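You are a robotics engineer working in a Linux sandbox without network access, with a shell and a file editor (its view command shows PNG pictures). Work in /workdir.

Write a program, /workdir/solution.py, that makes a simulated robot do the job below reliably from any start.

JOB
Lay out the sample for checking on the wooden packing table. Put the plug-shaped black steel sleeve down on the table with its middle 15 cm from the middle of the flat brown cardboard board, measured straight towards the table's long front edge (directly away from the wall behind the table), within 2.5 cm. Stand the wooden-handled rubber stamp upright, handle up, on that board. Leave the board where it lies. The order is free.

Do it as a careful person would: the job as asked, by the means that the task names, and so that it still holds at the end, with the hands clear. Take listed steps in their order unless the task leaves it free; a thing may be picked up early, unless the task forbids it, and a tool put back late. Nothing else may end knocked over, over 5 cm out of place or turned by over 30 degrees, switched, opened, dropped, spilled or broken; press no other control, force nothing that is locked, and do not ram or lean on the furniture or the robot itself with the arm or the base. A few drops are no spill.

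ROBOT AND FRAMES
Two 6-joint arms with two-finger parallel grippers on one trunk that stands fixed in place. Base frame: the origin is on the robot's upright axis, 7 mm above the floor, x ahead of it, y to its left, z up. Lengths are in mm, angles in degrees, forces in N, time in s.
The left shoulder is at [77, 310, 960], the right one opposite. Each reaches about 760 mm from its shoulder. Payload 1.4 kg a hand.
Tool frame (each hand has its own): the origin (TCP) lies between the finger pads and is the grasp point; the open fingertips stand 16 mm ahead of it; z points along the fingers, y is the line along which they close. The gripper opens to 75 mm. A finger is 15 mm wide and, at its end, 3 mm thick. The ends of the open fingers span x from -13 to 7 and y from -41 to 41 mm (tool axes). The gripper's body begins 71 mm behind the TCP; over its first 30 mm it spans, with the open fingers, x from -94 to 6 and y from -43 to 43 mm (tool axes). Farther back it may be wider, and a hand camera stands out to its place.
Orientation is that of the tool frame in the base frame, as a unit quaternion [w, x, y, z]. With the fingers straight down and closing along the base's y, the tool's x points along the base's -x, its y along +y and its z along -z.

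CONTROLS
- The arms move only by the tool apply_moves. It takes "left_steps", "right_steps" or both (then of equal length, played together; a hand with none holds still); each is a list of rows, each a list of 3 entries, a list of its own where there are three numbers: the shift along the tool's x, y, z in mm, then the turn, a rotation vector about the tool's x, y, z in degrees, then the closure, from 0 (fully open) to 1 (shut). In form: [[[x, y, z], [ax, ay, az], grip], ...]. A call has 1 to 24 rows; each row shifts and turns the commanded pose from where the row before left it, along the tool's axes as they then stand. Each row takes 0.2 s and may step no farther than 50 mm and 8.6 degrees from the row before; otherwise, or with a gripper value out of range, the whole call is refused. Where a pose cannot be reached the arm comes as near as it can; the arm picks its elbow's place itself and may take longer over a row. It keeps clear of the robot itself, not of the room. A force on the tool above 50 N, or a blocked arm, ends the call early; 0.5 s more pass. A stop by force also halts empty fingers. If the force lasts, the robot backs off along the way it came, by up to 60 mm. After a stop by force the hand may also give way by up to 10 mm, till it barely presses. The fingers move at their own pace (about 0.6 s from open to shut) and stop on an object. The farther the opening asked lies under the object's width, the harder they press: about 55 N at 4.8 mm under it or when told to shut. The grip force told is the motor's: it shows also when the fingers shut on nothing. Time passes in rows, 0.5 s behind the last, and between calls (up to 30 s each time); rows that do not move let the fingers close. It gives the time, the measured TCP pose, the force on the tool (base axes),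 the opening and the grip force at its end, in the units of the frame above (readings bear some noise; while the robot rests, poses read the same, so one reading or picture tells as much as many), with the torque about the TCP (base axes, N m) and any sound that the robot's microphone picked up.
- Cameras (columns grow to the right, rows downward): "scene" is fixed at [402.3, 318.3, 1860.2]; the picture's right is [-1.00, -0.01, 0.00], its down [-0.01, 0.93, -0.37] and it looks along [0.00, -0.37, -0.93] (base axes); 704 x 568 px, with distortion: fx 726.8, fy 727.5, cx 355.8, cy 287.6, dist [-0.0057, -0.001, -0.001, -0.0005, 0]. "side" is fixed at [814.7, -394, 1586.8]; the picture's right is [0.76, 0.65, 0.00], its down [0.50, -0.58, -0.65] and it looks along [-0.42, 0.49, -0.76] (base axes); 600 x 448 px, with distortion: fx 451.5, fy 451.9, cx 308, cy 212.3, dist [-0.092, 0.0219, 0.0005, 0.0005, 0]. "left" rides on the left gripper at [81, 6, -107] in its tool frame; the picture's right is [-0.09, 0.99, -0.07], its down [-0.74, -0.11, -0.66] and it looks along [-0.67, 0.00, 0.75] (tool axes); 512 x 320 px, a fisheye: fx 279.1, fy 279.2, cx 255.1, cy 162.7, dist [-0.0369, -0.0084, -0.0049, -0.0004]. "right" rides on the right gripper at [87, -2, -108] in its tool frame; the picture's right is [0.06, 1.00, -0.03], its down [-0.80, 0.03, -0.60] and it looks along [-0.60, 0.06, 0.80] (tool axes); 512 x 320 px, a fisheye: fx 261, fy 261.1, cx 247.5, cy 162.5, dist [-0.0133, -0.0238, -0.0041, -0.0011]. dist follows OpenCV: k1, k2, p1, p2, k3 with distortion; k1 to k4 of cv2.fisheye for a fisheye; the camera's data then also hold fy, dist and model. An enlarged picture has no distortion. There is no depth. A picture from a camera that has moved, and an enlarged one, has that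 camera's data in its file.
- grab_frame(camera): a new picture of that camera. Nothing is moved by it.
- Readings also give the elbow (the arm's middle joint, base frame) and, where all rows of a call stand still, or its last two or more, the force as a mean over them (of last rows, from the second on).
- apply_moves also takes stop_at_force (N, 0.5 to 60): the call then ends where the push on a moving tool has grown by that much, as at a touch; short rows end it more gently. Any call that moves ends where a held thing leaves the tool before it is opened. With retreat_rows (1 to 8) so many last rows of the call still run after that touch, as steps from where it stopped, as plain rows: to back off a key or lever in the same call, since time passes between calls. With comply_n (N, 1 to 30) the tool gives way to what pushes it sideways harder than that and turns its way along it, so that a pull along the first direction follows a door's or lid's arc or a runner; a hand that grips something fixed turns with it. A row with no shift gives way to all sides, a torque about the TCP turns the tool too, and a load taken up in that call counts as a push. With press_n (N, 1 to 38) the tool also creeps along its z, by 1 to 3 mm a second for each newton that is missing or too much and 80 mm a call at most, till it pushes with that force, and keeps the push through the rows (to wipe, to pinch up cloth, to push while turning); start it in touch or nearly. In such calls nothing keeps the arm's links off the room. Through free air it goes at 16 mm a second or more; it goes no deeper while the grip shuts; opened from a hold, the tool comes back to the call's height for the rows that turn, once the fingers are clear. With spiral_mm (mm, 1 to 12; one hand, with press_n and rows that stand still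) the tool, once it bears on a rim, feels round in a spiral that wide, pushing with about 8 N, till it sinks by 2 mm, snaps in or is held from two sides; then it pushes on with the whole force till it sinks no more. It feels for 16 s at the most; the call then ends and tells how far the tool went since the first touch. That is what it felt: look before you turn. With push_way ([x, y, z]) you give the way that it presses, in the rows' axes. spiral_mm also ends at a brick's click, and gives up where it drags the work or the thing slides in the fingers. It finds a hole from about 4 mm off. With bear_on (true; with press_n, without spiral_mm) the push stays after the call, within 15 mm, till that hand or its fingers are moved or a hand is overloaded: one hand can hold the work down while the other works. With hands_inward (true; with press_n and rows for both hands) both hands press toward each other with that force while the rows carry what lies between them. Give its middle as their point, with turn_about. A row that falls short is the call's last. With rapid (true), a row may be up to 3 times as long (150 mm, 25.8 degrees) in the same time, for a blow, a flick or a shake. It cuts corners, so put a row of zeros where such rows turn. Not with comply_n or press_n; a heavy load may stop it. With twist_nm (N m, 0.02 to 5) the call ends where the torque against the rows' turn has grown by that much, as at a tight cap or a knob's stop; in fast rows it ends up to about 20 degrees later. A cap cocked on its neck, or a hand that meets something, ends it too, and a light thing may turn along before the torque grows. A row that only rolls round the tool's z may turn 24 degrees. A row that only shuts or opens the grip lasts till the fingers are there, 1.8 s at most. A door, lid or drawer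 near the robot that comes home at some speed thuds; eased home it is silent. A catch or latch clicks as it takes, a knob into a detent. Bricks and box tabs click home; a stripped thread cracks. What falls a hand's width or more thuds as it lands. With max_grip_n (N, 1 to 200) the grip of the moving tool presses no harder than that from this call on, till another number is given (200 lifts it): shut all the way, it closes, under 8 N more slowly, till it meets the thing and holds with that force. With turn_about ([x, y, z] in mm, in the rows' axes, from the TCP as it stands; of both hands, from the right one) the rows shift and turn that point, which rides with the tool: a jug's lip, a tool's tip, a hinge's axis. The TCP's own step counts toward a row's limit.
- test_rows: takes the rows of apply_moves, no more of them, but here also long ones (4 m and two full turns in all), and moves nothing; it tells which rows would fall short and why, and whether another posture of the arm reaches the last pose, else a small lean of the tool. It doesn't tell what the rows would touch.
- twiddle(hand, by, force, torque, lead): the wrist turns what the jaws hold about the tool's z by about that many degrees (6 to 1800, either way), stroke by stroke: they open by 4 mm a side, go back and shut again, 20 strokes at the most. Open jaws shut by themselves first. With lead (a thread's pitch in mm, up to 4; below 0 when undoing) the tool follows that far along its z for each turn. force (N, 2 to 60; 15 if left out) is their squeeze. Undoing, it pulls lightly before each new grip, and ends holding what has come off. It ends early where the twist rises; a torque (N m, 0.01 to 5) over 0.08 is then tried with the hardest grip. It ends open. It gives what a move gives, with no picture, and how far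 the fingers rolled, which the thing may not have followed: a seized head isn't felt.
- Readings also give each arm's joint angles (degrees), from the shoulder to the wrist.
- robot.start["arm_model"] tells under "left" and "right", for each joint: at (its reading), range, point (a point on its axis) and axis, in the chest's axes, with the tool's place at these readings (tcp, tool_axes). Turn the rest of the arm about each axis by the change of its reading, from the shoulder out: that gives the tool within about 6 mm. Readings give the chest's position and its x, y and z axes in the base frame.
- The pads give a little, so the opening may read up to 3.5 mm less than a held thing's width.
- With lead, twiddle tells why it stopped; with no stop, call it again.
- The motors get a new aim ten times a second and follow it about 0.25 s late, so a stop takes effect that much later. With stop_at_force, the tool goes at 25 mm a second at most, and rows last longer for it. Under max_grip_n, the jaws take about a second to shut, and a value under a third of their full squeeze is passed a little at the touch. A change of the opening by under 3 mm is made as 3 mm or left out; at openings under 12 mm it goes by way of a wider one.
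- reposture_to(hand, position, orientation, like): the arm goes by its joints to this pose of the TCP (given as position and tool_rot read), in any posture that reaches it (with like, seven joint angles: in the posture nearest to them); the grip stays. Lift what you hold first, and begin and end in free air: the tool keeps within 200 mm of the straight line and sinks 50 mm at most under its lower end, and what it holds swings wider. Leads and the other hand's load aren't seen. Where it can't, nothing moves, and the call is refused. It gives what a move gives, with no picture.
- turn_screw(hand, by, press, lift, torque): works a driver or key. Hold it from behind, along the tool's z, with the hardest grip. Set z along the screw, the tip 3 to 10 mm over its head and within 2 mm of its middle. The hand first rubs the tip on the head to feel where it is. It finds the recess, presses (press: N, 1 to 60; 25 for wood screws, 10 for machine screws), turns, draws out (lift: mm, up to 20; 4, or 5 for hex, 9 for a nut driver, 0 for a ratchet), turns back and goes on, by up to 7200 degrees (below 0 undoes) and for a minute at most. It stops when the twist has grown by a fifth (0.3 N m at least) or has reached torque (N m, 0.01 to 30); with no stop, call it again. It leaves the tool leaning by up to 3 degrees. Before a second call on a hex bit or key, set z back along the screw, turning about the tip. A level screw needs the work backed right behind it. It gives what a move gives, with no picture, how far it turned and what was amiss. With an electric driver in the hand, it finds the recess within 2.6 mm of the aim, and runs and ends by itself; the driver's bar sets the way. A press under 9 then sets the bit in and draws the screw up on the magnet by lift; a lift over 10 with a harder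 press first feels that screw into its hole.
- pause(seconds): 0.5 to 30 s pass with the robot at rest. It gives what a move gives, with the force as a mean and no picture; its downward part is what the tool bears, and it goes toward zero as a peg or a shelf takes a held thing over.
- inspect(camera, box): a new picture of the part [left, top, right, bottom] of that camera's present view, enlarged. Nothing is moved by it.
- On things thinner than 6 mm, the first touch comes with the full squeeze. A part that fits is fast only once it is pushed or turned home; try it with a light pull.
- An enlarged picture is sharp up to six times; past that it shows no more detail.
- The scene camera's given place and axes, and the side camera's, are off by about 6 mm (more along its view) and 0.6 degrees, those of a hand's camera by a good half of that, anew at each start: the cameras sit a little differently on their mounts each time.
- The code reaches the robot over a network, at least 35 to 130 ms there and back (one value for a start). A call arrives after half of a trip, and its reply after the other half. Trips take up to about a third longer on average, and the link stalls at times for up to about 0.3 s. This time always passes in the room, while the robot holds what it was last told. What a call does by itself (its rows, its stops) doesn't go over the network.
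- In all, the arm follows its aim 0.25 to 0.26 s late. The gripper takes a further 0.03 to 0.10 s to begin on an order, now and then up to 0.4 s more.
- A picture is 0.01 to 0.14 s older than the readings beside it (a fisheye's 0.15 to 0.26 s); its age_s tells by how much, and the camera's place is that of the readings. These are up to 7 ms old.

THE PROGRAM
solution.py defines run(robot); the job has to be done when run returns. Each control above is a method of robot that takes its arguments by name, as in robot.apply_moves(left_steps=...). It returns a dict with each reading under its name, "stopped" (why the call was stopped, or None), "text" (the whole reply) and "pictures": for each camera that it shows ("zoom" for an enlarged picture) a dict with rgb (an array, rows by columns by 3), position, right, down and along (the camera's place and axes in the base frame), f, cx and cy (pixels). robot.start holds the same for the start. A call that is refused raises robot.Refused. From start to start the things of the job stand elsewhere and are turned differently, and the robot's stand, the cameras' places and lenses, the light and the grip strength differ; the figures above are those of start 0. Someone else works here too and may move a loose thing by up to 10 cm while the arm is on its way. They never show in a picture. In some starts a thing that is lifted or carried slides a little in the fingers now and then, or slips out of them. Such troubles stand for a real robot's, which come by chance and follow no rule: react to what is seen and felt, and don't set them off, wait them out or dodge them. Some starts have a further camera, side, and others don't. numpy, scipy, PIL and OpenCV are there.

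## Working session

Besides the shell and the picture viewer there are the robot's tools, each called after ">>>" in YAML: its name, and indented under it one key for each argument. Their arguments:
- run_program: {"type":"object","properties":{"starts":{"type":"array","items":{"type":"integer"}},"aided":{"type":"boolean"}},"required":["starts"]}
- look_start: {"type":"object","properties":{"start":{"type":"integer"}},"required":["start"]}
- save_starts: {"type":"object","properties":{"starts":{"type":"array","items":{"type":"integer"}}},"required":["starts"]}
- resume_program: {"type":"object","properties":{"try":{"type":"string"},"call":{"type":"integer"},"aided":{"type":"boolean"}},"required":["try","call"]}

Start 0 reads:
t: 0.0
left_position: [272.7, 447.8, 1022.8]
left_tool_rot: [0.002, -0.001, 1.0, 0.004]
left_force: [0.2, 1.1, -0.2]
left_ft_torque: [0.03, 0.0, 0.0]
left_finger_gap: 74.9
left_grip_force: 0.1
left_joint angles: [-29.7, 5.6, 0.0, 89.0, 85.0, 90.3, -29.6]
left_elbow: [99.9, 323.1, 1222.9]
right_position: [280.6, -176.6, 1024.7]
right_tool_rot: [-0.004, -0.001, 1.0, 0.0]
right_force: [0.7, -0.9, -0.1]
right_ft_torque: [-0.01, 0.0, -0.01]
right_finger_gap: 74.9
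right_grip_force: 0.0
right_joint angles: [24.9, 5.6, 0.0, 88.7, 86.2, 89.8, 24.8]
right_elbow: [101.0, -280.9, 1223.1]
chest position: [0.0, 0.0, 959.9]
chest axes: [[1.0, -0.0002, 0.0], [0.0002, 1.0, 0.0], [0.0, 0.0, 1.0]]
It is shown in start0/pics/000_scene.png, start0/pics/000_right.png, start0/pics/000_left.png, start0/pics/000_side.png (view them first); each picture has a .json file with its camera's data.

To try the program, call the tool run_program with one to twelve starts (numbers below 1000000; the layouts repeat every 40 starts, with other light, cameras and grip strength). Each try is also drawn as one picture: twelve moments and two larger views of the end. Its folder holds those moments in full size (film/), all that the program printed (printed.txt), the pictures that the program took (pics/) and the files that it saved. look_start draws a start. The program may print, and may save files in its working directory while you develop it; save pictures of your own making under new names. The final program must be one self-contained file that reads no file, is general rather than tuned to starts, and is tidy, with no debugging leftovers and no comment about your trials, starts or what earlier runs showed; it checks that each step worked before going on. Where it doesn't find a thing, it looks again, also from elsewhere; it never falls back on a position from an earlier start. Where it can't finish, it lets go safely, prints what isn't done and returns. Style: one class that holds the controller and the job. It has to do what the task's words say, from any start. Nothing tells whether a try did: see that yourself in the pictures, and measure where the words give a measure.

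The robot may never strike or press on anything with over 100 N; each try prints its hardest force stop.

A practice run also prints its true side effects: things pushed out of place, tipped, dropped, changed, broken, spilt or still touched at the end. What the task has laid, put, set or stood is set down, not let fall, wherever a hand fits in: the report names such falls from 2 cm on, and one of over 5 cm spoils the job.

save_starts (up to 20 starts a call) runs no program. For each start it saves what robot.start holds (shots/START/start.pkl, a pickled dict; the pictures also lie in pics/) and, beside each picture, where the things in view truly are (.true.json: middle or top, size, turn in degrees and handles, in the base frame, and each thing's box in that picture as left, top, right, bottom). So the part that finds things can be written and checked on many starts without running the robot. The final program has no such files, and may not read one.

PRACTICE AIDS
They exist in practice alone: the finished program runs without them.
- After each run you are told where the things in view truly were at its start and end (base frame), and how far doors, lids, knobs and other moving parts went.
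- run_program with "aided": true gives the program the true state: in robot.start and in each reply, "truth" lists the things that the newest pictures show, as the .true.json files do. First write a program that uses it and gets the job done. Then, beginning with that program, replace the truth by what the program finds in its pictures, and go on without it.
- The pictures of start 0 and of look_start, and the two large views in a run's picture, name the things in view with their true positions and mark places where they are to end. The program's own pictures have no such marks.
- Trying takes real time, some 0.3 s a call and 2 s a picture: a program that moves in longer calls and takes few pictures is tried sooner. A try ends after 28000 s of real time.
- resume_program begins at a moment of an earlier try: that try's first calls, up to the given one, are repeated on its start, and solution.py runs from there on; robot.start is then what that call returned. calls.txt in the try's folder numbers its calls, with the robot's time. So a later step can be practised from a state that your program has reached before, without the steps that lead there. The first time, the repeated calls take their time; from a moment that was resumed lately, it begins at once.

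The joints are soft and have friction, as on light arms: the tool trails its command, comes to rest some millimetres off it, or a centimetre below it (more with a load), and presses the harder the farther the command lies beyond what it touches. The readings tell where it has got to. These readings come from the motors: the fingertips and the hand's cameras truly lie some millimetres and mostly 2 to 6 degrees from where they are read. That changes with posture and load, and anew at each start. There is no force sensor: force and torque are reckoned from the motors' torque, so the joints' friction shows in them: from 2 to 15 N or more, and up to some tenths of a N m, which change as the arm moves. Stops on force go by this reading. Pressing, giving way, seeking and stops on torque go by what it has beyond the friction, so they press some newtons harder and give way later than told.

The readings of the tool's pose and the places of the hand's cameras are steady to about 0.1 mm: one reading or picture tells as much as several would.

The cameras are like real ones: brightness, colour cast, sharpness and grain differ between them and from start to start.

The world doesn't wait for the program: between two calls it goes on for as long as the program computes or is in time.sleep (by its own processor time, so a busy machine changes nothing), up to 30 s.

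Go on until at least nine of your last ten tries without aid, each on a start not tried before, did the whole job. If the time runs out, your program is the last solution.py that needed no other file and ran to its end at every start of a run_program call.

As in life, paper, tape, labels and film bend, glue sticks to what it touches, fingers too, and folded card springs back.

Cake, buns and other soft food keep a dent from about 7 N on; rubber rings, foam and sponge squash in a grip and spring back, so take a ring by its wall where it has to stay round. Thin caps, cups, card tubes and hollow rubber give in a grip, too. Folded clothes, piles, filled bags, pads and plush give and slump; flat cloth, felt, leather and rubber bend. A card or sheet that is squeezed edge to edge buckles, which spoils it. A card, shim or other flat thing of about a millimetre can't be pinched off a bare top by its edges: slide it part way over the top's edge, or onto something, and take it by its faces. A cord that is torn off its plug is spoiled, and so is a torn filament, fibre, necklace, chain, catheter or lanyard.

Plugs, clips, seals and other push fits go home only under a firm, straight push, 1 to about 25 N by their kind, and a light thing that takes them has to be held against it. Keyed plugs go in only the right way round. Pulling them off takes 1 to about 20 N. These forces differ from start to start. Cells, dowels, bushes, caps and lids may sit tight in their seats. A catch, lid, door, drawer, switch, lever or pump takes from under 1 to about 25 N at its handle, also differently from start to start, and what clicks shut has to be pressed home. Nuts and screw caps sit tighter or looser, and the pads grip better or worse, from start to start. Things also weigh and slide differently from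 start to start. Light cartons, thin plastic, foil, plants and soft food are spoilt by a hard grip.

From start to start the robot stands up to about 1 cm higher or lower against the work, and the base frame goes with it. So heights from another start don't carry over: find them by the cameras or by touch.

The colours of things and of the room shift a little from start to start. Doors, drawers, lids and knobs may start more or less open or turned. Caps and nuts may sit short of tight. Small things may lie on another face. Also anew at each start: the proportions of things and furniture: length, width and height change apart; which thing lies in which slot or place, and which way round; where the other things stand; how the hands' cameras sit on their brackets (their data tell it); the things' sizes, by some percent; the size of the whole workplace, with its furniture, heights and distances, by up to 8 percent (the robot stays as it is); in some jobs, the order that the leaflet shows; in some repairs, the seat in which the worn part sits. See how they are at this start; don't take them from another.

```bash
cd /workdir && ls -laR . | head -50 && for f in start0/pics/*.json; do echo $f; cat $f; echo; done; nproc; free -g; python3 -c "import cv2, scipy, numpy; print(cv2.__version__, scipy.__version__, numpy.__version__)"; pip list 2>/dev/null
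```

```text
.:
total 16
drwxr-xr-x  4 agent agent 4096 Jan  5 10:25 .
drwxr-xr-x 22 root  root  4096 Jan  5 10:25 ..
drwxr-xr-x  2 agent agent 4096 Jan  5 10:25 pics
drwxr-xr-x  3 agent agent 4096 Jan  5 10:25 start0

./pics:
total 8
drwxr-xr-x 2 agent agent 4096 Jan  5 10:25 .
drwxr-xr-x 4 agent agent 4096 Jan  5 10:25 ..

./start0:
total 12
drwxr-xr-x 3 agent agent 4096 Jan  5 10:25 .
drwxr-xr-x 4 agent agent 4096 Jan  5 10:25 ..
drwxr-xr-x 2 agent agent 4096 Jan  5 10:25 pics

./start0/pics:
total 1444
drwxr-xr-x 2 agent agent   4096 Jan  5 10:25 .
drwxr-xr-x 3 agent agent   4096 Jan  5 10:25 ..
-rw-r--r-- 1 agent agent    275 Jan  1  1970 000_left.json
-rw-r--r-- 1 agent agent 244164 Jan  1  1970 000_left.png
-rw-r--r-- 1 agent agent    276 Jan  1  1970 000_right.json
-rw-r--r-- 1 agent agent 224102 Jan  1  1970 000_right.png
-rw-r--r-- 1 agent agent    275 Jan  1  1970 000_scene.json
-rw-r--r-- 1 agent agent 582662 Jan  1  1970 000_scene.png
-rw-r--r-- 1 agent agent    273 Jan  1  1970 000_side.json
-rw-r--r-- 1 agent agent 395821 Jan  1  1970 000_side.png
start0/pics/000_left.json
{"position": [191.9, 452.4, 1129.6], "right": [0.0841, 0.9931, 0.0814], "down": [0.7387, -0.1169, 0.6637], "along": [0.6688, 0.0042, -0.7435], "f": 279.1, "cx": 255.1, "cy": 162.7, "fy": 279.2, "dist": [-0.0369, -0.0084, -0.0049, -0.0004], "model": "fisheye", "age_s": 0.201}
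start0/pics/000_right.json
{"position": [195.0, -178.2, 1132.8], "right": [-0.0633, 0.9974, 0.0339], "down": [0.8027, 0.0306, 0.5956], "along": [0.5931, 0.0649, -0.8026], "f": 261.0, "cx": 247.5, "cy": 162.5, "fy": 261.1, "dist": [-0.0133, -0.0238, -0.0041, -0.0011], "model": "fisheye", "age_s": 0.231}
start0/pics/000_scene.json
{"position": [402.3, 318.3, 1860.2], "right": [-0.9999, -0.012, 0.0], "down": [-0.0112, 0.9295, -0.3687], "along": [0.0044, -0.3687, -0.9296], "f": 726.8, "cx": 355.8, "cy": 287.6, "fy": 727.5, "dist": [-0.0057, -0.001, -0.001, -0.0005, 0], "model": "radial", "age_s": 0.109}
start0/pics/000_side.json
{"position": [814.7, -394.0, 1586.8], "right": [0.7598, 0.6501, 0.0], "down": [0.4955, -0.5791, -0.6474], "along": [-0.4209, 0.4919, -0.7621], "f": 451.5, "cx": 308.0, "cy": 212.3, "fy": 451.9, "dist": [-0.092, 0.0219, 0.0005, 0.0005, 0], "model": "radial", "age_s": 0.096}
2
               total        used        free      shared  buff/cache   available
Mem:               3           0           3           0           0           3
Swap:              0           0           0
4.12.0 1.16.1 2.3.5
```

View /workdir/start0/pics/000_scene.png

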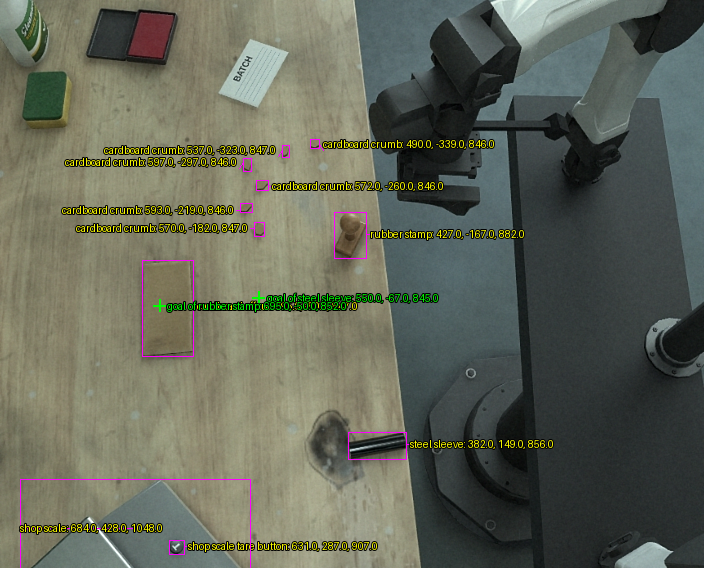

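View /workdir/start0/pics/000_right.png

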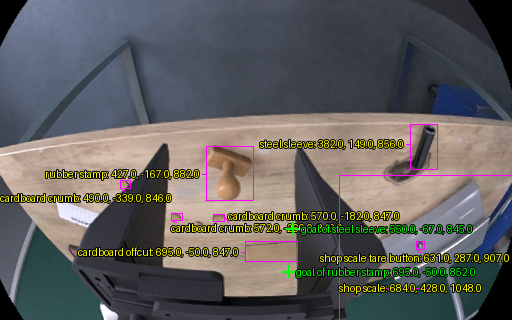

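View /workdir/start0/pics/000_left.png

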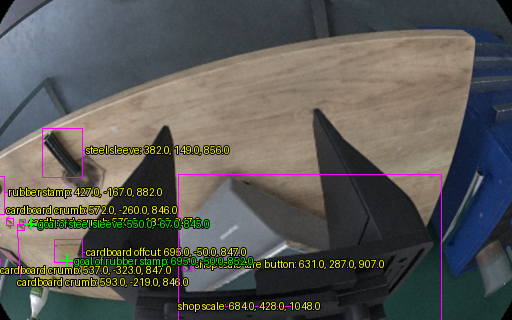

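View /workdir/start0/pics/000_side.png

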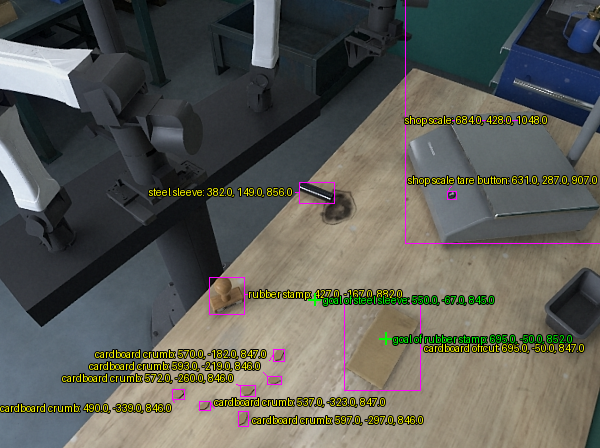

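>>> save_starts:
  starts: [0,1,2,3,4,5,6,7,8,9,10,11,12,13,14,15,16,17,18,19]

```text
shots/0: start.pkl, pics/000_scene.true.json, pics/000_right.true.json, pics/000_left.true.json, pics/000_side.true.json
shots/1: start.pkl, pics/000_scene.true.json, pics/000_right.true.json, pics/000_left.true.json, pics/000_side.true.json
shots/2: start.pkl, pics/000_scene.true.json, pics/000_right.true.json, pics/000_left.true.json, pics/000_side.true.json
shots/3: start.pkl, pics/000_scene.true.json, pics/000_right.true.json, pics/000_left.true.json, pics/000_side.true.json
shots/4: start.pkl, pics/000_scene.true.json, pics/000_right.true.json, pics/000_left.true.json, pics/000_side.true.json
shots/5: start.pkl, pics/000_scene.true.json, pics/000_right.true.json, pics/000_left.true.json, pics/000_side.true.json
shots/6: start.pkl, pics/000_scene.true.json, pics/000_right.true.json, pics/000_left.true.json, pics/000_side.true.json
shots/7: start.pkl, pics/000_scene.true.json, pics/000_right.true.json, pics/000_left.true.json, pics/000_side.true.json
shots/8: start.pkl, pics/000_scene.true.json, pics/000_right.true.json, pics/000_left.true.json, pics/000_side.true.json
shots/9: start.pkl, pics/000_scene.true.json, pics/000_right.true.json, pics/000_left.true.json, pics/000_side.true.json
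shots/10: start.pkl, pics/000_scene.true.json, pics/000_right.true.json, pics/000_left.true.json, pics/000_side.true.json
shots/11: start.pkl, pics/000_scene.true.json, pics/000_right.true.json, pics/000_left.true.json, pics/000_side.true.json
shots/12: start.pkl, pics/000_scene.true.json, pics/000_right.true.json, pics/000_left.true.json, pics/000_side.true.json
shots/13: start.pkl, pics/000_scene.true.json, pics/000_right.true.json, pics/000_left.true.json, pics/000_side.true.json
shots/14: start.pkl, pics/000_scene.true.json, pics/000_right.true.json, pics/000_left.true.json, pics/000_side.true.json
shots/15: start.pkl, pics/000_scene.true.json, pics/000_right.true.json, pics/000_left.true.json, pics/000_side.true.json
shots/16: start.pkl, pics/000_scene.true.json, pics/000_right.true.json, pics/000_left.true.json, pics/000_side.true.json
shots/17: start.pkl, pics/000_scene.true.json, pics/000_right.true.json, pics/000_left.true.json, pics/000_side.true.json
shots/18: start.pkl, pics/000_scene.true.json, pics/000_right.true.json, pics/000_left.true.json, pics/000_side.true.json
shots/19: start.pkl, pics/000_scene.true.json, pics/000_right.true.json, pics/000_left.true.json, pics/000_side.true.json
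```

```bash
cd /workdir && ls shots/0/pics && cat shots/0/pics/000_scene.true.json; echo; cat shots/0/pics/000_side.true.json; python3 -c "
import pickle
d=pickle.load(open('shots/0/start.pkl','rb'))
for k,v in d.items():
    if k=='pictures':
        for c,p in v.items(): print(c,{a:(b if a!='rgb' else b.shape) for a,b in p.items()})
    else: print(k,repr(v))
"
```

```text
000_left.json
000_left.png
000_left.true.json
000_right.json
000_right.png
000_right.true.json
000_scene.json
000_scene.png
000_scene.true.json
000_side.json
000_side.png
000_side.true.json
{"time_s": 0.0, "things": [{"name": "steel sleeve", "centre": [382.0, 149.0, 856.0], "size": [77.0, 23.0, 23.0], "yaw": -168.0, "tilt": 0, "foot_top_z": [845.0, 868.0], "box": [348, 432, 406, 459]}, {"name": "packing table top", "top": [693.0, 64.0, 845.0], "size": [1451.0, 665.0], "yaw": -83.0}, {"name": "rubber stamp", "centre": [427.0, -167.0, 882.0], "size": [60.0, 31.0, 76.0], "yaw": 67.0, "tilt": 0, "foot_top_z": [845.0, 920.0], "handles": [[427.0, -167.0, 903.0]], "box": [334, 212, 366, 258]}, {"name": "cardboard offcut", "centre": [695.0, -50.0, 847.0], "size": [145.0, 73.0, 5.0], "yaw": 97.0, "tilt": 0, "foot_top_z": [845.0, 849.0], "box": [142, 260, 193, 356]}, {"name": "cardboard crumb", "centre": [490.0, -339.0, 846.0], "size": [19.0, 16.0, 4.0], "yaw": -142.0, "tilt": 0, "foot_top_z": [845.0, 848.0], "box": [310, 139, 319, 148]}, {"name": "cardboard crumb", "centre": [570.0, -182.0, 847.0], "size": [23.0, 15.0, 4.0], "yaw": 101.0, "tilt": 0, "foot_top_z": [845.0, 849.0], "box": [254, 222, 264, 236]}, {"name": "cardboard crumb", "centre": [537.0, -323.0, 847.0], "size": [21.0, 10.0, 4.0], "yaw": -96.0, "tilt": 0, "foot_top_z": [845.0, 849.0], "box": [282, 145, 289, 157]}, {"name": "cardboard crumb",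 "centre": [572.0, -260.0, 846.0], "size": [25.0, 16.0, 4.0], "yaw": -136.0, "tilt": 0, "foot_top_z": [845.0, 848.0], "box": [256, 180, 268, 190]}, {"name": "cardboard crumb", "centre": [593.0, -219.0, 846.0], "size": [23.0, 13.0, 4.0], "yaw": -136.0, "tilt": 0, "foot_top_z": [845.0, 848.0], "box": [240, 203, 252, 212]}, {"name": "cardboard crumb", "centre": [597.0, -297.0, 846.0], "size": [25.0, 12.0, 4.0], "yaw": 108.0, "tilt": 0, "foot_top_z": [845.0, 848.0], "box": [243, 158, 251, 171]}, {"name": "shop scale tare button", "centre": [631.0, 287.0, 907.0], "handles": [[630.0, 287.0, 908.0]], "moves": "slides", "axis": [0.35, 0.37, -0.86], "now": -0.0, "shut_open": [0.0, 2.0], "box": [169, 540, 184, 554]}, {"name": "shop scale", "centre": [684.0, 428.0, 1048.0], "size": [310.0, 349.0, 407.0], "yaw": -44.0, "tilt": 0, "foot_top_z": [845.0, 1251.0], "box": [20, 479, 250, 578]}]}
{"time_s": 0.0, "things": [{"name": "steel sleeve", "centre": [382.0, 149.0, 856.0], "size": [77.0, 23.0, 23.0], "yaw": -168.0, "tilt": 0, "foot_top_z": [845.0, 868.0], "box": [299, 182, 334, 203]}, {"name": "packing table top", "top": [693.0, 64.0, 845.0], "size": [1451.0, 665.0], "yaw": -83.0}, {"name": "rubber stamp", "centre": [427.0, -167.0, 882.0], "size": [60.0, 31.0, 76.0], "yaw": 67.0, "tilt": 0, "foot_top_z": [845.0, 920.0], "handles": [[427.0, -167.0, 903.0]], "box": [209, 277, 244, 314]}, {"name": "cardboard offcut", "centre": [695.0, -50.0, 847.0], "size": [145.0, 73.0, 5.0], "yaw": 97.0, "tilt": 0, "foot_top_z": [845.0, 849.0], "box": [344, 303, 420, 390]}, {"name": "cardboard crumb", "centre": [490.0, -339.0, 846.0], "size": [19.0, 16.0, 4.0], "yaw": -142.0, "tilt": 0, "foot_top_z": [845.0, 848.0], "box": [172, 389, 184, 399]}, {"name": "cardboard crumb", "centre": [570.0, -182.0, 847.0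], "size": [23.0, 15.0, 4.0], "yaw": 101.0, "tilt": 0, "foot_top_z": [845.0, 849.0], "box": [273, 349, 284, 361]}, {"name": "cardboard crumb", "centre": [537.0, -323.0, 847.0], "size": [21.0, 10.0, 4.0], "yaw": -96.0, "tilt": 0, "foot_top_z": [845.0, 849.0], "box": [199, 401, 210, 410]}, {"name": "cardboard crumb", "centre": [572.0, -260.0, 846.0], "size": [25.0, 16.0, 4.0], "yaw": -136.0, "tilt": 0, "foot_top_z": [845.0, 848.0], "box": [240, 385, 255, 396]}, {"name": "cardboard crumb", "centre": [593.0, -219.0, 846.0], "size": [23.0, 13.0, 4.0], "yaw": -136.0, "tilt": 0, "foot_top_z": [845.0, 848.0], "box": [267, 376, 281, 384]}, {"name": "cardboard crumb", "centre": [597.0, -297.0, 846.0], "size": [25.0, 12.0, 4.0], "yaw": 108.0, "tilt": 0, "foot_top_z": [845.0, 848.0], "box": [238, 411, 248, 426]}, {"name": "shop scale tare button", "centre": [631.0, 287.0, 907.0], "handles": [[630.0, 287.0, 908.0]], "moves": "slides", "axis": [0.35, 0.37, -0.86], "now": -0.0, "shut_open": [0.0, 2.0], "box": [447, 191, 456, 199]}, {"name": "shop scale", "centre": [684.0, 428.0, 1048.0], "size": [310.0, 349.0, 407.0], "yaw": -44.0, "tilt": 0, "foot_top_z": [845.0, 1251.0], "box": [405, -8, 632, 243]}]}stopped None
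text 't: 0.0\nleft_position: [272.7, 447.8, 1022.8]\nleft_tool_rot: [0.002, -0.001, 1.0, 0.004]\nleft_force: [0.2, 1.1, -0.2]\nleft_ft_torque: [0.03, 0.0, 0.0]\nleft_finger_gap: 74.9\nleft_grip_force: 0.1\nleft_joint angles: [-29.7, 5.6, 0.0, 89.0, 85.0, 90.3, -29.6]\nleft_elbow: [99.9, 323.1, 1222.9]\nright_position: [280.6, -176.6, 1024.7]\nright_tool_rot: [-0.004, -0.001, 1.0, 0.0]\nright_force: [0.7, -0.9, -0.1]\nright_ft_torque: [-0.01, 0.0, -0.01]\nright_finger_gap: 74.9\nright_grip_force: 0.0\nright_joint angles: [24.9, 5.6, 0.0, 88.7, 86.2, 89.8, 24.8]\nright_elbow: [101.0, -280.9, 1223.1]\nchest position: [0.0, 0.0, 959.9]\nchest axes: [[1.0, -0.0002, 0.0], [0.0002, 1.0, 0.0], [0.0, 0.0, 1.0]]'
t 0.0
left_position [272.7, 447.8, 1022.8]
left_tool_rot [0.002, -0.001, 1.0, 0.004]
left_force [0.2, 1.1, -0.2]
left_ft_torque [0.03, 0.0, 0.0]
left_finger_gap 74.9
left_grip_force 0.1
left_joint angles [-29.7, 5.6, 0.0, 89.0, 85.0, 90.3, -29.6]
left_elbow [99.9, 323.1, 1222.9]
right_position [280.6, -176.6, 1024.7]
right_tool_rot [-0.004, -0.001, 1.0, 0.0]
right_force [0.7, -0.9, -0.1]
right_ft_torque [-0.01, 0.0, -0.01]
right_finger_gap 74.9
right_grip_force 0.0
right_joint angles [24.9, 5.6, 0.0, 88.7, 86.2, 89.8, 24.8]
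right_elbow [101.0, -280.9, 1223.1]
chest position [0.0, 0.0, 959.9]
chest axes [[1.0, -0.0002, 0.0], [0.0002, 1.0, 0.0], [0.0, 0.0, 1.0]]
scene {'position': array([ 402.3,  318.3, 1860.2]), 'right': array([-0.9999, -0.012 ,  0.    ]), 'down': array([-0.0112,  0.9295, -0.3687]), 'along': array([ 0.0044, -0.3687, -0.9296]), 'f': 726.8, 'cx': 355.8, 'cy': 287.6, 'fy': 727.5, 'dist': array([-0.0057, -0.001 , -0.001 , -0.0005,  0.    ]), 'model': 'radial', 'age_s': 0.109, 'rgb': (568, 704, 3)}
right {'position': array([ 195. , -178.2, 1132.8]), 'right': array([-0.0633,  0.9974,  0.0339]), 'down': array([0.8027, 0.0306, 0.5956]), 'along': array([ 0.5931,  0.0649, -0.8026]), 'f': 261.0, 'cx': 247.5, 'cy': 162.5, 'fy': 261.1, 'dist': array([-0.0133, -0.0238, -0.0041, -0.0011]), 'model': 'fisheye', 'age_s': 0.231, 'rgb': (320, 512, 3)}
left {'position': array([ 191.9,  452.4, 1129.6]), 'right': array([0.0841, 0.9931, 0.0814]), 'down': array([ 0.7387, -0.1169,  0.6637]), 'along': array([ 0.6688,  0.0042, -0.7435]), 'f': 279.1, 'cx': 255.1, 'cy': 162.7, 'fy': 279.2, 'dist': array([-0.0369, -0.0084, -0.0049, -0.0004]), 'model': 'fisheye', 'age_s': 0.201, 'rgb': (320, 512, 3)}
side {'position': array([ 814.7, -394. , 1586.8]), 'right': array([0.7598, 0.6501, 0.    ]), 'down': array([ 0.4955, -0.5791, -0.6474]), 'along': array([-0.4209,  0.4919, -0.7621]), 'f': 451.5, 'cx': 308.0, 'cy': 212.3, 'fy': 451.9, 'dist': array([-0.092 ,  0.0219,  0.0005,  0.0005,  0.    ]), 'model': 'radial', 'age_s': 0.096, 'rgb': (448, 600, 3)}
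arm_model {'left': {'at': [-29.75, 5.55, 0.0, 89.0, 84.99, 90.34, -29.64], 'range': [[-148.0, 173.0], [-88.0, 118.0], [0.0, 0.0], [2.0, 175.0], [-88.0, 88.0], [2.0, 178.0], [-118.0, 118.0]], 'point': [[60.0, 300.0, -40.9], [77.4, 309.9, 0.0], [77.4, 309.9, 0.0], [99.6, 322.6, 262.8], [315.7, 446.1, 303.1], [350.5, 466.0, 229.4], [316.4, 446.8, 193.8]], 'axis': [[0.0, 0.0, -1.0], [-0.4962, 0.8682, 0.0], [0.0, 0.0, 0.0], [-0.4962, 0.8682, 0.0], [-0.4962, 0.8682, 0.0], [0.8682, 0.4962, 0.0079], [-0.0039, -0.0091, 1.0]], 'slides': [False, False, False, False, False, False, False], 'tcp': [272.9, 447.9, 62.7], 'tool_axes': [[-1.0, -0.0018, -0.0039], [-0.0019, 1.0, 0.0091], [0.0039, 0.0091, -1.0]]}, 'right': {'at': [24.89, 5.56, 0.0, 88.7, 86.24, 89.81, 24.83], 'range': [[-148.0, 173.0], [-88.0, 118.0], [0.0, 0.0], [2.0, 175.0], [-88.0, 88.0], [2.0, 178.0], [-118.0, 118.0]], 'point': [[60.0, -300.0, -40.9], [78.1, -291.6, 0.0], [78.1, -291.6, 0.0], [101.3, -280.8, 262.8], [327.0, -176.1, 304.4], [362.2, -159.7, 230.0], [326.1, -176.4, 195.1]], 'axis': [[0.0, 0.0, 1.0], [-0.4209, 0.9071, 0.0], [0.0, 0.0, 0.0], [-0.4209, 0.9071, 0.0], [-0.4209, 0.9071, 0.0], [-0.9071, -0.4209, 0.0088], [-0.0093, -0.0007, -1.0]], 'slides': [False, False, False, False, False, False, False], 'tcp': [280.9, -176.5, 64.5], 'tool_axes': [[-1.0, -0.0011, 0.0093], [-0.0011, 1.0, -0.0007], [-0.0093, -0.0007, -1.0]]}}
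```

```bash
cd /workdir && mkdir -p dev && cat > dev/overview.py <<'E'
import pickle,json,glob,sys,numpy as np,cv2,os
S=[int(a) for a in sys.argv[1:]]
for s in S:
    d=pickle.load(open(f'shots/{s}/start.pkl','rb'))
    T={}
    for f in glob.glob(f'shots/{s}/pics/*.true.json'):
        for t in json.load(open(f))['things']:
            T.setdefault(t['name'],t)
    print(s,list(d['pictures']),'scene',d['pictures']['scene']['position'],d['pictures']['scene']['along'],d['pictures']['scene']['f'],d['pictures']['scene']['rgb'].shape,'L',d['left_position'],'R',d['right_position'])
    for n in ['packing table top','steel sleeve','rubber stamp','cardboard offcut','shop scale']:
        t=T.get(n); print('    ',n,{k:v for k,v in t.items() if k not in('name','box')} if t else None)
    print('    others',[k for k in T if k not in ['packing table top','steel sleeve','rubber stamp','cardboard offcut','shop scale']])
E
python3 dev/overview.py $(seq 0 19)
cat > dev/mont.py <<'E'
import sys,cv2,numpy as np
def mont(files,out,cols=3,w=640,h=520):
    ims=[]
    for f in files:
        im=cv2.imread(f) if isinstance(f,str) else f
        c=np.zeros((h,w,3),np.uint8)
        if im is not None:
            s=min(w/im.shape[1],h/im.shape[0]); im=cv2.resize(im,None,fx=s,fy=s,interpolation=cv2.INTER_AREA if s<1 else cv2.INTER_CUBIC)
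            c[:im.shape[0],:im.shape[1]]=im[:h,:w]
        if isinstance(f,str): cv2.putText(c,f[-34:],(3,14),0,0.45,(0,255,255),1)
        ims.append(c)
    while len(ims)%cols: ims.append(np.zeros((h,w,3),np.uint8))
    cv2.imwrite(out,np.vstack([np.hstack(ims[i:i+cols]) for i in range(0,len(ims),cols)]))
if __name__=='__main__':
    mont(sys.argv[5:],sys.argv[1],int(sys.argv[2]),int(sys.argv[3]),int(sys.argv[4]))
E
python3 dev/mont.py dev/m1.png 3 640 520 shots/{1,2,3,4,5,6}/pics/000_scene.png;python3 dev/mont.py dev/m2.png 3 640 520 shots/{7,8,9,10,11,12}/pics/000_scene.png; python3 dev/mont.py dev/m3.png 3 640 520 shots/{13,14,15,16,17,18}/pics/000_scene.png
```

```text
0 ['scene', 'right', 'left', 'side'] scene [ 402.3  318.3 1860.2] [ 0.0044 -0.3687 -0.9296] 726.8 (568, 704, 3) L [272.7, 447.8, 1022.8] R [280.6, -176.6, 1024.7]
     packing table top {'top': [693.0, 64.0, 845.0], 'size': [1451.0, 665.0], 'yaw': -83.0}
     steel sleeve {'centre': [382.0, 149.0, 856.0], 'size': [77.0, 23.0, 23.0], 'yaw': -168.0, 'tilt': 0, 'foot_top_z': [845.0, 868.0]}
     rubber stamp {'centre': [427.0, -167.0, 882.0], 'size': [60.0, 31.0, 76.0], 'yaw': 67.0, 'tilt': 0, 'foot_top_z': [845.0, 920.0], 'handles': [[427.0, -167.0, 903.0]]}
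     cardboard offcut {'centre': [695.0, -50.0, 847.0], 'size': [145.0, 73.0, 5.0], 'yaw': 97.0, 'tilt': 0, 'foot_top_z': [845.0, 849.0]}
     shop scale {'centre': [684.0, 428.0, 1048.0], 'size': [310.0, 349.0, 407.0], 'yaw': -44.0, 'tilt': 0, 'foot_top_z': [845.0, 1251.0]}
    others ['cardboard crumb', 'shop scale tare button']
1 ['scene', 'right', 'left', 'side'] scene [ 292.4 -188.4 1917.7] [ 0.1598  0.2633 -0.9514] 622.2 (568, 704, 3) L [302.9, 300.1, 1032.7] R [236.8, -463.0, 1034.3]
     packing table top {'top': [694.0, -61.0, 911.0], 'size': [1530.0, 699.0], 'yaw': -92.0}
     steel sleeve {'centre': [639.0, 211.0, 923.0], 'size': [82.0, 25.0, 24.0], 'yaw': 179.0, 'tilt': 0, 'foot_top_z': [911.0, 935.0]}
     rubber stamp {'centre': [416.0, -123.0, 951.0], 'size': [64.0, 32.0, 80.0], 'yaw': 159.0, 'tilt': 0, 'foot_top_z': [911.0, 991.0], 'handles': [[416.0, -123.0, 973.0]]}
     cardboard offcut {'centre': [612.0, -29.0, 913.0], 'size': [154.0, 77.0, 5.0], 'yaw': 88.0, 'tilt': 0, 'foot_top_z': [911.0, 916.0]}
     shop scale {'centre': [698.0, 465.0, 1126.0], 'size': [329.0, 370.0, 431.0], 'yaw': -114.0, 'tilt': 0, 'foot_top_z': [911.0, 1342.0]}
    others ['cardboard crumb', 'batch card', 'shop scale tare button']
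2 ['scene', 'right', 'left', 'side'] scene [ 390.9 -158.7 1896.2] [ 0.0342  0.1895 -0.9813] 771.5 (568, 704, 3) L [306.0, 299.2, 1033.4] R [237.7, -460.5, 1033.4]
     packing table top {'top': [665.0, -137.0, 877.0], 'size': [1444.0, 677.0], 'yaw': -94.0}
     steel sleeve {'centre': [618.0, 79.0, 888.0], 'size': [78.0, 24.0, 23.0], 'yaw': 162.0, 'tilt': 0, 'foot_top_z': [877.0, 900.0]}
     rubber stamp {'centre': [549.0, -234.0, 915.0], 'size': [61.0, 31.0, 76.0], 'yaw': 111.0, 'tilt': 0, 'foot_top_z': [877.0, 953.0], 'handles': [[549.0, -234.0, 936.0]]}
     cardboard offcut {'centre': [598.0, -90.0, 879.0], 'size': [147.0, 73.0, 5.0], 'yaw': 86.0, 'tilt': 0, 'foot_top_z': [877.0, 882.0]}
     shop scale {'centre': [690.0, 381.0, 1082.0], 'size': [313.0, 352.0, 411.0], 'yaw': -42.0, 'tilt': 0, 'foot_top_z': [877.0, 1288.0]}
    others ['cardboard crumb', 'batch card', 'shop scale tare button']
3 ['scene', 'right', 'left', 'side'] scene [ 338.1  -94.4 1876.1] [ 0.0733 -0.0721 -0.9947] 741.1 (568, 704, 3) L [305.2, 300.2, 888.1] R [497.6, -300.7, 888.5]
     packing table top {'top': [663.0, -35.0, 866.0], 'size': [1473.0, 679.0], 'yaw': -88.0}
     steel sleeve {'centre': [511.0, -26.0, 877.0], 'size': [79.0, 24.0, 23.0], 'yaw': 178.0, 'tilt': 0, 'foot_top_z': [866.0, 889.0]}
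     rubber stamp {'centre': [384.0, -231.0, 904.0], 'size': [61.0, 31.0, 77.0], 'yaw': 146.0, 'tilt': 0, 'foot_top_z': [866.0, 942.0], 'handles': [[384.0, -231.0, 925.0]]}
     cardboard offcut {'centre': [677.0, -173.0, 868.0], 'size': [147.0, 74.0, 5.0], 'yaw': 92.0, 'tilt': 0, 'foot_top_z': [866.0, 870.0]}
     shop scale {'centre': [601.0, 398.0, 1072.0], 'size': [314.0, 354.0, 413.0], 'yaw': -79.0, 'tilt': 0, 'foot_top_z': [866.0, 1278.0]}
    others ['cardboard crumb', 'shop scale tare button', 'batch card', 'ink pad']
4 ['scene', 'right', 'left', 'side'] scene [ 459.4  248.2 1769.2] [-0.0053 -0.4337 -0.901 ] 726.8 (568, 704, 3) L [308.7, 303.1, 1030.8] R [277.8, -186.9, 1031.0]
     packing table top {'top': [680.0, -23.0, 852.0], 'size': [1428.0, 664.0], 'yaw': -90.0}
     steel sleeve {'centre': [461.0, -31.0, 864.0], 'size': [77.0, 23.0, 23.0], 'yaw': -180.0, 'tilt': 0, 'foot_top_z': [852.0, 875.0]}
     rubber stamp {'centre': [468.0, -289.0, 890.0], 'size': [60.0, 31.0, 75.0], 'yaw': 127.0, 'tilt': 0, 'foot_top_z': [852.0, 927.0], 'handles': [[468.0, -289.0, 911.0]]}
     cardboard offcut {'centre': [686.0, 7.0, 854.0], 'size': [145.0, 73.0, 5.0], 'yaw': 90.0, 'tilt': 0, 'foot_top_z': [852.0, 857.0]}
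     shop scale {'centre': [652.0, 396.0, 1055.0], 'size': [310.0, 348.0, 406.0], 'yaw': -102.0, 'tilt': 0, 'foot_top_z': [852.0, 1258.0]}
    others ['shop scale tare button', 'cardboard crumb', 'batch card']
5 ['scene', 'right', 'left', 'side'] scene [ 154.3  214.3 1848.9] [ 0.2788 -0.2316 -0.932 ] 734.0 (568, 704, 3) L [225.5, 500.5, 1022.5] R [262.8, -70.2, 1023.8]
     packing table top {'top': [643.0, 243.0, 844.0], 'size': [1462.0, 664.0], 'yaw': -92.0}
     steel sleeve {'centre': [500.0, 222.0, 856.0], 'size': [78.0, 24.0, 23.0], 'yaw': -167.0, 'tilt': 0, 'foot_top_z': [844.0, 867.0]}
     rubber stamp {'centre': [350.0, -48.0, 882.0], 'size': [60.0, 31.0, 76.0], 'yaw': -94.0, 'tilt': 0, 'foot_top_z': [844.0, 920.0], 'handles': [[350.0, -48.0, 904.0]]}
     cardboard offcut {'centre': [715.0, 132.0, 847.0], 'size': [146.0, 73.0, 5.0], 'yaw': 88.0, 'tilt': 0, 'foot_top_z': [844.0, 849.0]}
     shop scale {'centre': [597.0, 619.0, 1049.0], 'size': [311.0, 350.0, 409.0], 'yaw': -86.0, 'tilt': 0, 'foot_top_z': [844.0, 1253.0]}
    others ['cardboard crumb', 'shop scale tare button', 'batch card']
6 ['scene', 'right', 'left', 'side'] scene [ 301.5  -60.5 1785. ] [ 0.1142  0.1169 -0.9866] 660.8 (568, 704, 3) L [396.1, 299.0, 884.8] R [397.1, -299.5, 884.3]
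     packing table top {'top': [720.0, 43.0, 860.0], 'size': [1456.0, 660.0], 'yaw': -84.0}
     steel sleeve {'centre': [504.0, 185.0, 872.0], 'size': [78.0, 24.0, 23.0], 'yaw': -156.0, 'tilt': 0, 'foot_top_z': [860.0, 883.0]}
     rubber stamp {'centre': [475.0, -109.0, 898.0], 'size': [60.0, 31.0, 76.0], 'yaw': 82.0, 'tilt': 0, 'foot_top_z': [860.0, 936.0], 'handles': [[475.0, -109.0, 919.0]]}
     cardboard offcut {'centre': [587.0, 60.0, 863.0], 'size': [146.0, 73.0, 5.0], 'yaw': 96.0, 'tilt': 0, 'foot_top_z': [860.0, 865.0]}
     shop scale {'centre': [602.0, 603.0, 1064.0], 'size': [311.0, 350.0, 408.0], 'yaw': -120.0, 'tilt': 0, 'foot_top_z': [860.0, 1268.0]}
    others ['cardboard crumb', 'shop scale tare button', 'batch card']
7 ['scene', 'right', 'left', 'side'] scene [ 645.4   38.7 1812. ] [-0.2485  0.0232 -0.9684] 648.6 (568, 704, 3) L [268.6, 453.3, 1019.6] R [294.2, -161.5, 1025.8]
     packing table top {'top': [737.0, 55.0, 843.0], 'size': [1422.0, 654.0], 'yaw': -97.0}
     steel sleeve {'centre': [479.0, 207.0, 854.0], 'size': [77.0, 23.0, 23.0], 'yaw': -178.0, 'tilt': 0, 'foot_top_z': [843.0, 866.0]}
     rubber stamp {'centre': [427.0, -155.0, 880.0], 'size': [59.0, 30.0, 75.0], 'yaw': 7.0, 'tilt': 0, 'foot_top_z': [843.0, 918.0], 'handles': [[427.0, -155.0, 901.0]]}
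     cardboard offcut {'centre': [625.0, -74.0, 845.0], 'size': [144.0, 72.0, 5.0], 'yaw': 83.0, 'tilt': 0, 'foot_top_z': [843.0, 848.0]}
     shop scale None
    others ['cardboard crumb', 'shop scale tare button', 'batch card']
8 ['scene', 'right', 'left', 'side'] scene [ 282.2  -57.1 1795.3] [ 0.0447  0.0913 -0.9948] 684.3 (568, 704, 3) L [393.0, 297.2, 888.3] R [398.1, -299.3, 886.1]
     packing table top {'top': [679.0, 13.0, 865.0], 'size': [1427.0, 664.0], 'yaw': -86.0}
     steel sleeve {'centre': [394.0, 148.0, 877.0], 'size': [78.0, 24.0, 23.0], 'yaw': -164.0, 'tilt': 0, 'foot_top_z': [865.0, 889.0]}
     rubber stamp {'centre': [469.0, -120.0, 903.0], 'size': [60.0, 31.0, 76.0], 'yaw': 68.0, 'tilt': 0, 'foot_top_z': [865.0, 941.0], 'handles': [[469.0, -120.0, 925.0]]}
     cardboard offcut {'centre': [549.0, -81.0, 868.0], 'size': [146.0, 73.0, 5.0], 'yaw': 94.0, 'tilt': 0, 'foot_top_z': [865.0, 870.0]}
     shop scale {'centre': [607.0, 449.0, 1070.0], 'size': [312.0, 351.0, 409.0], 'yaw': -61.0, 'tilt': 0, 'foot_top_z': [865.0, 1275.0]}
    others ['cardboard crumb', 'shop scale tare button', 'batch card']
9 ['scene', 'right', 'left', 'side'] scene [ 306.    13.9 1979.4] [ 0.1496 -0.2265 -0.9625] 480.8 (568, 704, 3) L [396.9, 297.3, 885.5] R [299.3, -246.2, 883.9]
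     packing table top {'top': [639.0, -503.0, 910.0], 'size': [1519.0, 694.0], 'yaw': -129.0}
     steel sleeve {'centre': [689.0, -219.0, 922.0], 'size': [82.0, 25.0, 24.0], 'yaw': 149.0, 'tilt': 0, 'foot_top_z': [910.0, 934.0]}
     rubber stamp {'centre': [461.0, -356.0, 950.0], 'size': [64.0, 32.0, 80.0], 'yaw': 27.0, 'tilt': 0, 'foot_top_z': [910.0, 990.0], 'handles': [[461.0, -356.0, 972.0]]}
     cardboard offcut {'centre': [606.0, -575.0, 912.0], 'size': [154.0, 77.0, 5.0], 'yaw': 51.0, 'tilt': 0, 'foot_top_z': [910.0, 915.0]}
     shop scale None
    others ['cardboard crumb']
10 ['scene', 'right', 'left', 'side'] scene [ 233.7  110.2 1814.1] [ 0.2564  0.0779 -0.9634] 430.9 (568, 704, 3) L [249.9, 473.0, 1018.7] R [253.1, -103.3, 1021.0]
     packing table top {'top': [680.0, 3.0, 841.0], 'size': [1429.0, 659.0], 'yaw': -96.0}
     steel sleeve {'centre': [417.0, 78.0, 853.0], 'size': [77.0, 23.0, 23.0], 'yaw': 162.0, 'tilt': 0, 'foot_top_z': [841.0, 864.0]}
     rubber stamp {'centre': [380.0, -51.0, 879.0], 'size': [60.0, 30.0, 75.0], 'yaw': -169.0, 'tilt': 0, 'foot_top_z': [841.0, 916.0], 'handles': [[380.0, -51.0, 900.0]]}
     cardboard offcut {'centre': [675.0, 42.0, 844.0], 'size': [144.0, 72.0, 5.0], 'yaw': 84.0, 'tilt': 0, 'foot_top_z': [841.0, 846.0]}
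     shop scale {'centre': [633.0, 532.0, 1044.0], 'size': [308.0, 346.0, 404.0], 'yaw': -128.0, 'tilt': 0, 'foot_top_z': [841.0, 1246.0]}
    others ['shop scale tare button', 'cardboard crumb']
11 ['scene', 'right', 'left', 'side'] scene [ 271.4   73.8 1754.1] [ 0.2249 -0.1743 -0.9587] 763.8 (568, 704, 3) L [303.4, 301.2, 1032.2] R [279.6, -181.0, 1032.3]
     packing table top {'top': [667.0, -146.0, 853.0], 'size': [1423.0, 660.0], 'yaw': -95.0}
     steel sleeve {'centre': [619.0, 43.0, 865.0], 'size': [78.0, 23.0, 23.0], 'yaw': 179.0, 'tilt': 0, 'foot_top_z': [853.0, 876.0]}
     rubber stamp {'centre': [530.0, -215.0, 891.0], 'size': [60.0, 31.0, 76.0], 'yaw': -59.0, 'tilt': 0, 'foot_top_z': [853.0, 929.0], 'handles': [[530.0, -215.0, 912.0]]}
     cardboard offcut {'centre': [593.0, -92.0, 856.0], 'size': [145.0, 73.0, 5.0], 'yaw': 85.0, 'tilt': 0, 'foot_top_z': [853.0, 858.0]}
     shop scale None
    others ['cardboard crumb', 'shop scale tare button']
12 ['scene', 'right', 'left', 'side'] scene [ 489.8  302.  2086.8] [ 0.0312 -0.1324 -0.9907] 693.2 (568, 704, 3) L [158.8, 532.5, 992.4] R [396.0, -300.0, 884.1]
     packing table top {'top': [581.0, 592.0, 921.0], 'size': [1551.0, 717.0], 'yaw': -45.0}
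     steel sleeve {'centre': [417.0, 340.0, 933.0], 'size': [84.0, 25.0, 25.0], 'yaw': -154.0, 'tilt': 0, 'foot_top_z': [921.0, 946.0]}
     rubber stamp {'centre': [615.0, 135.0, 962.0], 'size': [65.0, 33.0, 82.0], 'yaw': -144.0, 'tilt': 0, 'foot_top_z': [921.0, 1002.0], 'handles': [[615.0, 135.0, 984.0]]}
     cardboard offcut {'centre': [676.0, 494.0, 923.0], 'size': [157.0, 79.0, 5.0], 'yaw': 135.0, 'tilt': 0, 'foot_top_z': [921.0, 926.0]}
     shop scale {'centre': [297.0, 956.0, 1141.0], 'size': [335.0, 377.0, 440.0], 'yaw': 9.0, 'tilt': 0, 'foot_top_z': [921.0, 1361.0]}
    others ['shop scale tare button']
13 ['scene', 'right', 'left', 'side'] scene [ 232.6  215.8 1855.3] [ 0.1357 -0.1979 -0.9708] 699.3 (568, 704, 3) L [293.2, 375.1, 884.4] R [292.9, -377.3, 884.1]
     packing table top {'top': [658.0, -58.0, 874.0], 'size': [1439.0, 676.0], 'yaw': -90.0}
     steel sleeve {'centre': [415.0, 250.0, 886.0], 'size': [79.0, 24.0, 23.0], 'yaw': 173.0, 'tilt': 0, 'foot_top_z': [874.0, 898.0]}
     rubber stamp {'centre': [482.0, -117.0, 913.0], 'size': [61.0, 31.0, 77.0], 'yaw': 127.0, 'tilt': 0, 'foot_top_z': [874.0, 951.0], 'handles': [[482.0, -117.0, 934.0]]}
     cardboard offcut {'centre': [653.0, 61.0, 877.0], 'size': [147.0, 74.0, 5.0], 'yaw': 90.0, 'tilt': 0, 'foot_top_z': [874.0, 879.0]}
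     shop scale None
    others ['cardboard crumb', 'batch card', 'shop scale tare button']
14 ['scene', 'right', 'left', 'side'] scene [ 246.5  115.9 1857.6] [ 0.1887 -0.0924 -0.9777] 546.5 (568, 704, 3) L [291.5, 423.0, 1010.5] R [321.1, -229.6, 1013.8]
     packing table top {'top': [683.0, -85.0, 835.0], 'size': [1410.0, 650.0], 'yaw': -89.0}
     steel sleeve {'centre': [390.0, 171.0, 846.0], 'size': [76.0, 23.0, 23.0], 'yaw': 163.0, 'tilt': 0, 'foot_top_z': [835.0, 858.0]}
     rubber stamp {'centre': [480.0, -250.0, 872.0], 'size': [59.0, 30.0, 74.0], 'yaw': -72.0, 'tilt': 0, 'foot_top_z': [835.0, 909.0], 'handles': [[480.0, -250.0, 893.0]]}
     cardboard offcut {'centre': [660.0, -157.0, 837.0], 'size': [143.0, 72.0, 5.0], 'yaw': 91.0, 'tilt': 0, 'foot_top_z': [835.0, 840.0]}
     shop scale {'centre': [594.0, 406.0, 1035.0], 'size': [305.0, 343.0, 400.0], 'yaw': -109.0, 'tilt': 0, 'foot_top_z': [835.0, 1235.0]}
    others ['shop scale tare button', 'cardboard crumb', 'batch card']
15 ['scene', 'right', 'left', 'side'] scene [ 171.1  180.5 1772.6] [ 0.2746 -0.2188 -0.9364] 649.8 (568, 704, 3) L [305.0, 300.7, 887.8] R [304.4, -302.6, 884.0]
     packing table top {'top': [674.0, 206.0, 871.0], 'size': [1467.0, 679.0], 'yaw': -89.0}
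     steel sleeve {'centre': [467.0, 223.0, 882.0], 'size': [78.0, 24.0, 23.0], 'yaw': 174.0, 'tilt': 0, 'foot_top_z': [871.0, 894.0]}
     rubber stamp {'centre': [376.0, -105.0, 909.0], 'size': [61.0, 31.0, 76.0], 'yaw': -165.0, 'tilt': 0, 'foot_top_z': [871.0, 947.0], 'handles': [[376.0, -105.0, 930.0]]}
     cardboard offcut {'centre': [725.0, 132.0, 873.0], 'size': [147.0, 73.0, 5.0], 'yaw': 91.0, 'tilt': 0, 'foot_top_z': [871.0, 876.0]}
     shop scale None
    others ['cardboard crumb', 'batch card', 'shop scale tare button', 'ink pad']
16 ['scene', 'right', 'left', 'side'] scene [ 415.6  336.4 1930.3] [-0.0193 -0.3825 -0.9238] 726.8 (568, 704, 3) L [237.8, 460.9, 1033.7] R [292.4, -378.1, 884.6]
     packing table top {'top': [685.0, 111.0, 911.0], 'size': [1536.0, 701.0], 'yaw': -86.0}
     steel sleeve {'centre': [580.0, 204.0, 923.0], 'size': [83.0, 25.0, 25.0], 'yaw': 178.0, 'tilt': 0, 'foot_top_z': [911.0, 936.0]}
     rubber stamp {'centre': [407.0, -234.0, 951.0], 'size': [64.0, 33.0, 80.0], 'yaw': -77.0, 'tilt': 0, 'foot_top_z': [911.0, 991.0], 'handles': [[407.0, -234.0, 974.0]]}
     cardboard offcut {'centre': [592.0, -12.0, 914.0], 'size': [155.0, 77.0, 5.0], 'yaw': 94.0, 'tilt': 0, 'foot_top_z': [911.0, 916.0]}
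     shop scale {'centre': [616.0, 577.0, 1128.0], 'size': [330.0, 372.0, 433.0], 'yaw': -89.0, 'tilt': 0, 'foot_top_z': [911.0, 1344.0]}
    others ['cardboard crumb', 'batch card', 'shop scale tare button']
17 ['scene', 'right', 'left', 'side'] scene [ 471.3 -103.1 1908.8] [-0.0961  0.1084 -0.9894] 714.6 (568, 704, 3) L [302.6, 299.8, 1032.6] R [238.2, -461.5, 1034.2]
     packing table top {'top': [678.0, -9.0, 902.0], 'size': [1523.0, 704.0], 'yaw': -90.0}
     steel sleeve {'centre': [599.0, 133.0, 915.0], 'size': [83.0, 25.0, 25.0], 'yaw': -177.0, 'tilt': 0, 'foot_top_z': [902.0, 927.0]}
     rubber stamp {'centre': [370.0, -156.0, 943.0], 'size': [64.0, 33.0, 81.0], 'yaw': 131.0, 'tilt': 0, 'foot_top_z': [902.0, 983.0], 'handles': [[370.0, -156.0, 965.0]]}
     cardboard offcut {'centre': [606.0, -43.0, 905.0], 'size': [155.0, 77.0, 5.0], 'yaw': 90.0, 'tilt': 0, 'foot_top_z': [902.0, 908.0]}
     shop scale None
    others ['cardboard crumb', 'shop scale tare button', 'batch card']
18 ['scene', 'right', 'left', 'side'] scene [ 394.5 -268.9 2164.5] [ 0.0549  0.2716 -0.9608] 734.0 (568, 704, 3) L [267.0, 456.2, 1025.9] R [256.5, -89.7, 1029.4]
     packing table top {'top': [747.0, 18.0, 851.0], 'size': [1452.0, 660.0], 'yaw': -91.0}
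     steel sleeve {'centre': [501.0, 152.0, 862.0], 'size': [78.0, 24.0, 23.0], 'yaw': -171.0, 'tilt': 0, 'foot_top_z': [851.0, 874.0]}
     rubber stamp {'centre': [438.0, -218.0, 889.0], 'size': [60.0, 31.0, 76.0], 'yaw': 151.0, 'tilt': 0, 'foot_top_z': [851.0, 927.0], 'handles': [[438.0, -218.0, 910.0]]}
     cardboard offcut {'centre': [677.0, -2.0, 853.0], 'size': [146.0, 73.0, 5.0], 'yaw': 89.0, 'tilt': 0, 'foot_top_z': [851.0, 855.0]}
     shop scale None
    others ['cardboard crumb', 'shop scale tare button']
19 ['scene', 'right', 'left', 'side'] scene [ 487.4   58.3 1819.4] [-0.1638 -0.1938 -0.9673] 640.7 (568, 704, 3) L [398.6, 300.8, 885.6] R [306.5, -300.6, 884.2]
     packing table top {'top': [666.0, -93.0, 859.0], 'size': [1446.0, 668.0], 'yaw': -92.0}
     steel sleeve {'centre': [531.0, 81.0, 871.0], 'size': [77.0, 23.0, 23.0], 'yaw': -177.0, 'tilt': 0, 'foot_top_z': [859.0, 882.0]}
     rubber stamp {'centre': [423.0, -346.0, 897.0], 'size': [60.0, 31.0, 76.0], 'yaw': -140.0, 'tilt': 0, 'foot_top_z': [859.0, 935.0], 'handles': [[423.0, -346.0, 918.0]]}
     cardboard offcut {'centre': [591.0, -77.0, 862.0], 'size': [145.0, 73.0, 5.0], 'yaw': 88.0, 'tilt': 0, 'foot_top_z': [859.0, 864.0]}
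     shop scale {'centre': [739.0, 384.0, 1063.0], 'size': [310.0, 349.0, 407.0], 'yaw': -124.0, 'tilt': 0, 'foot_top_z': [859.0, 1266.0]}
    others ['cardboard crumb', 'shop scale tare button', 'batch card']
```

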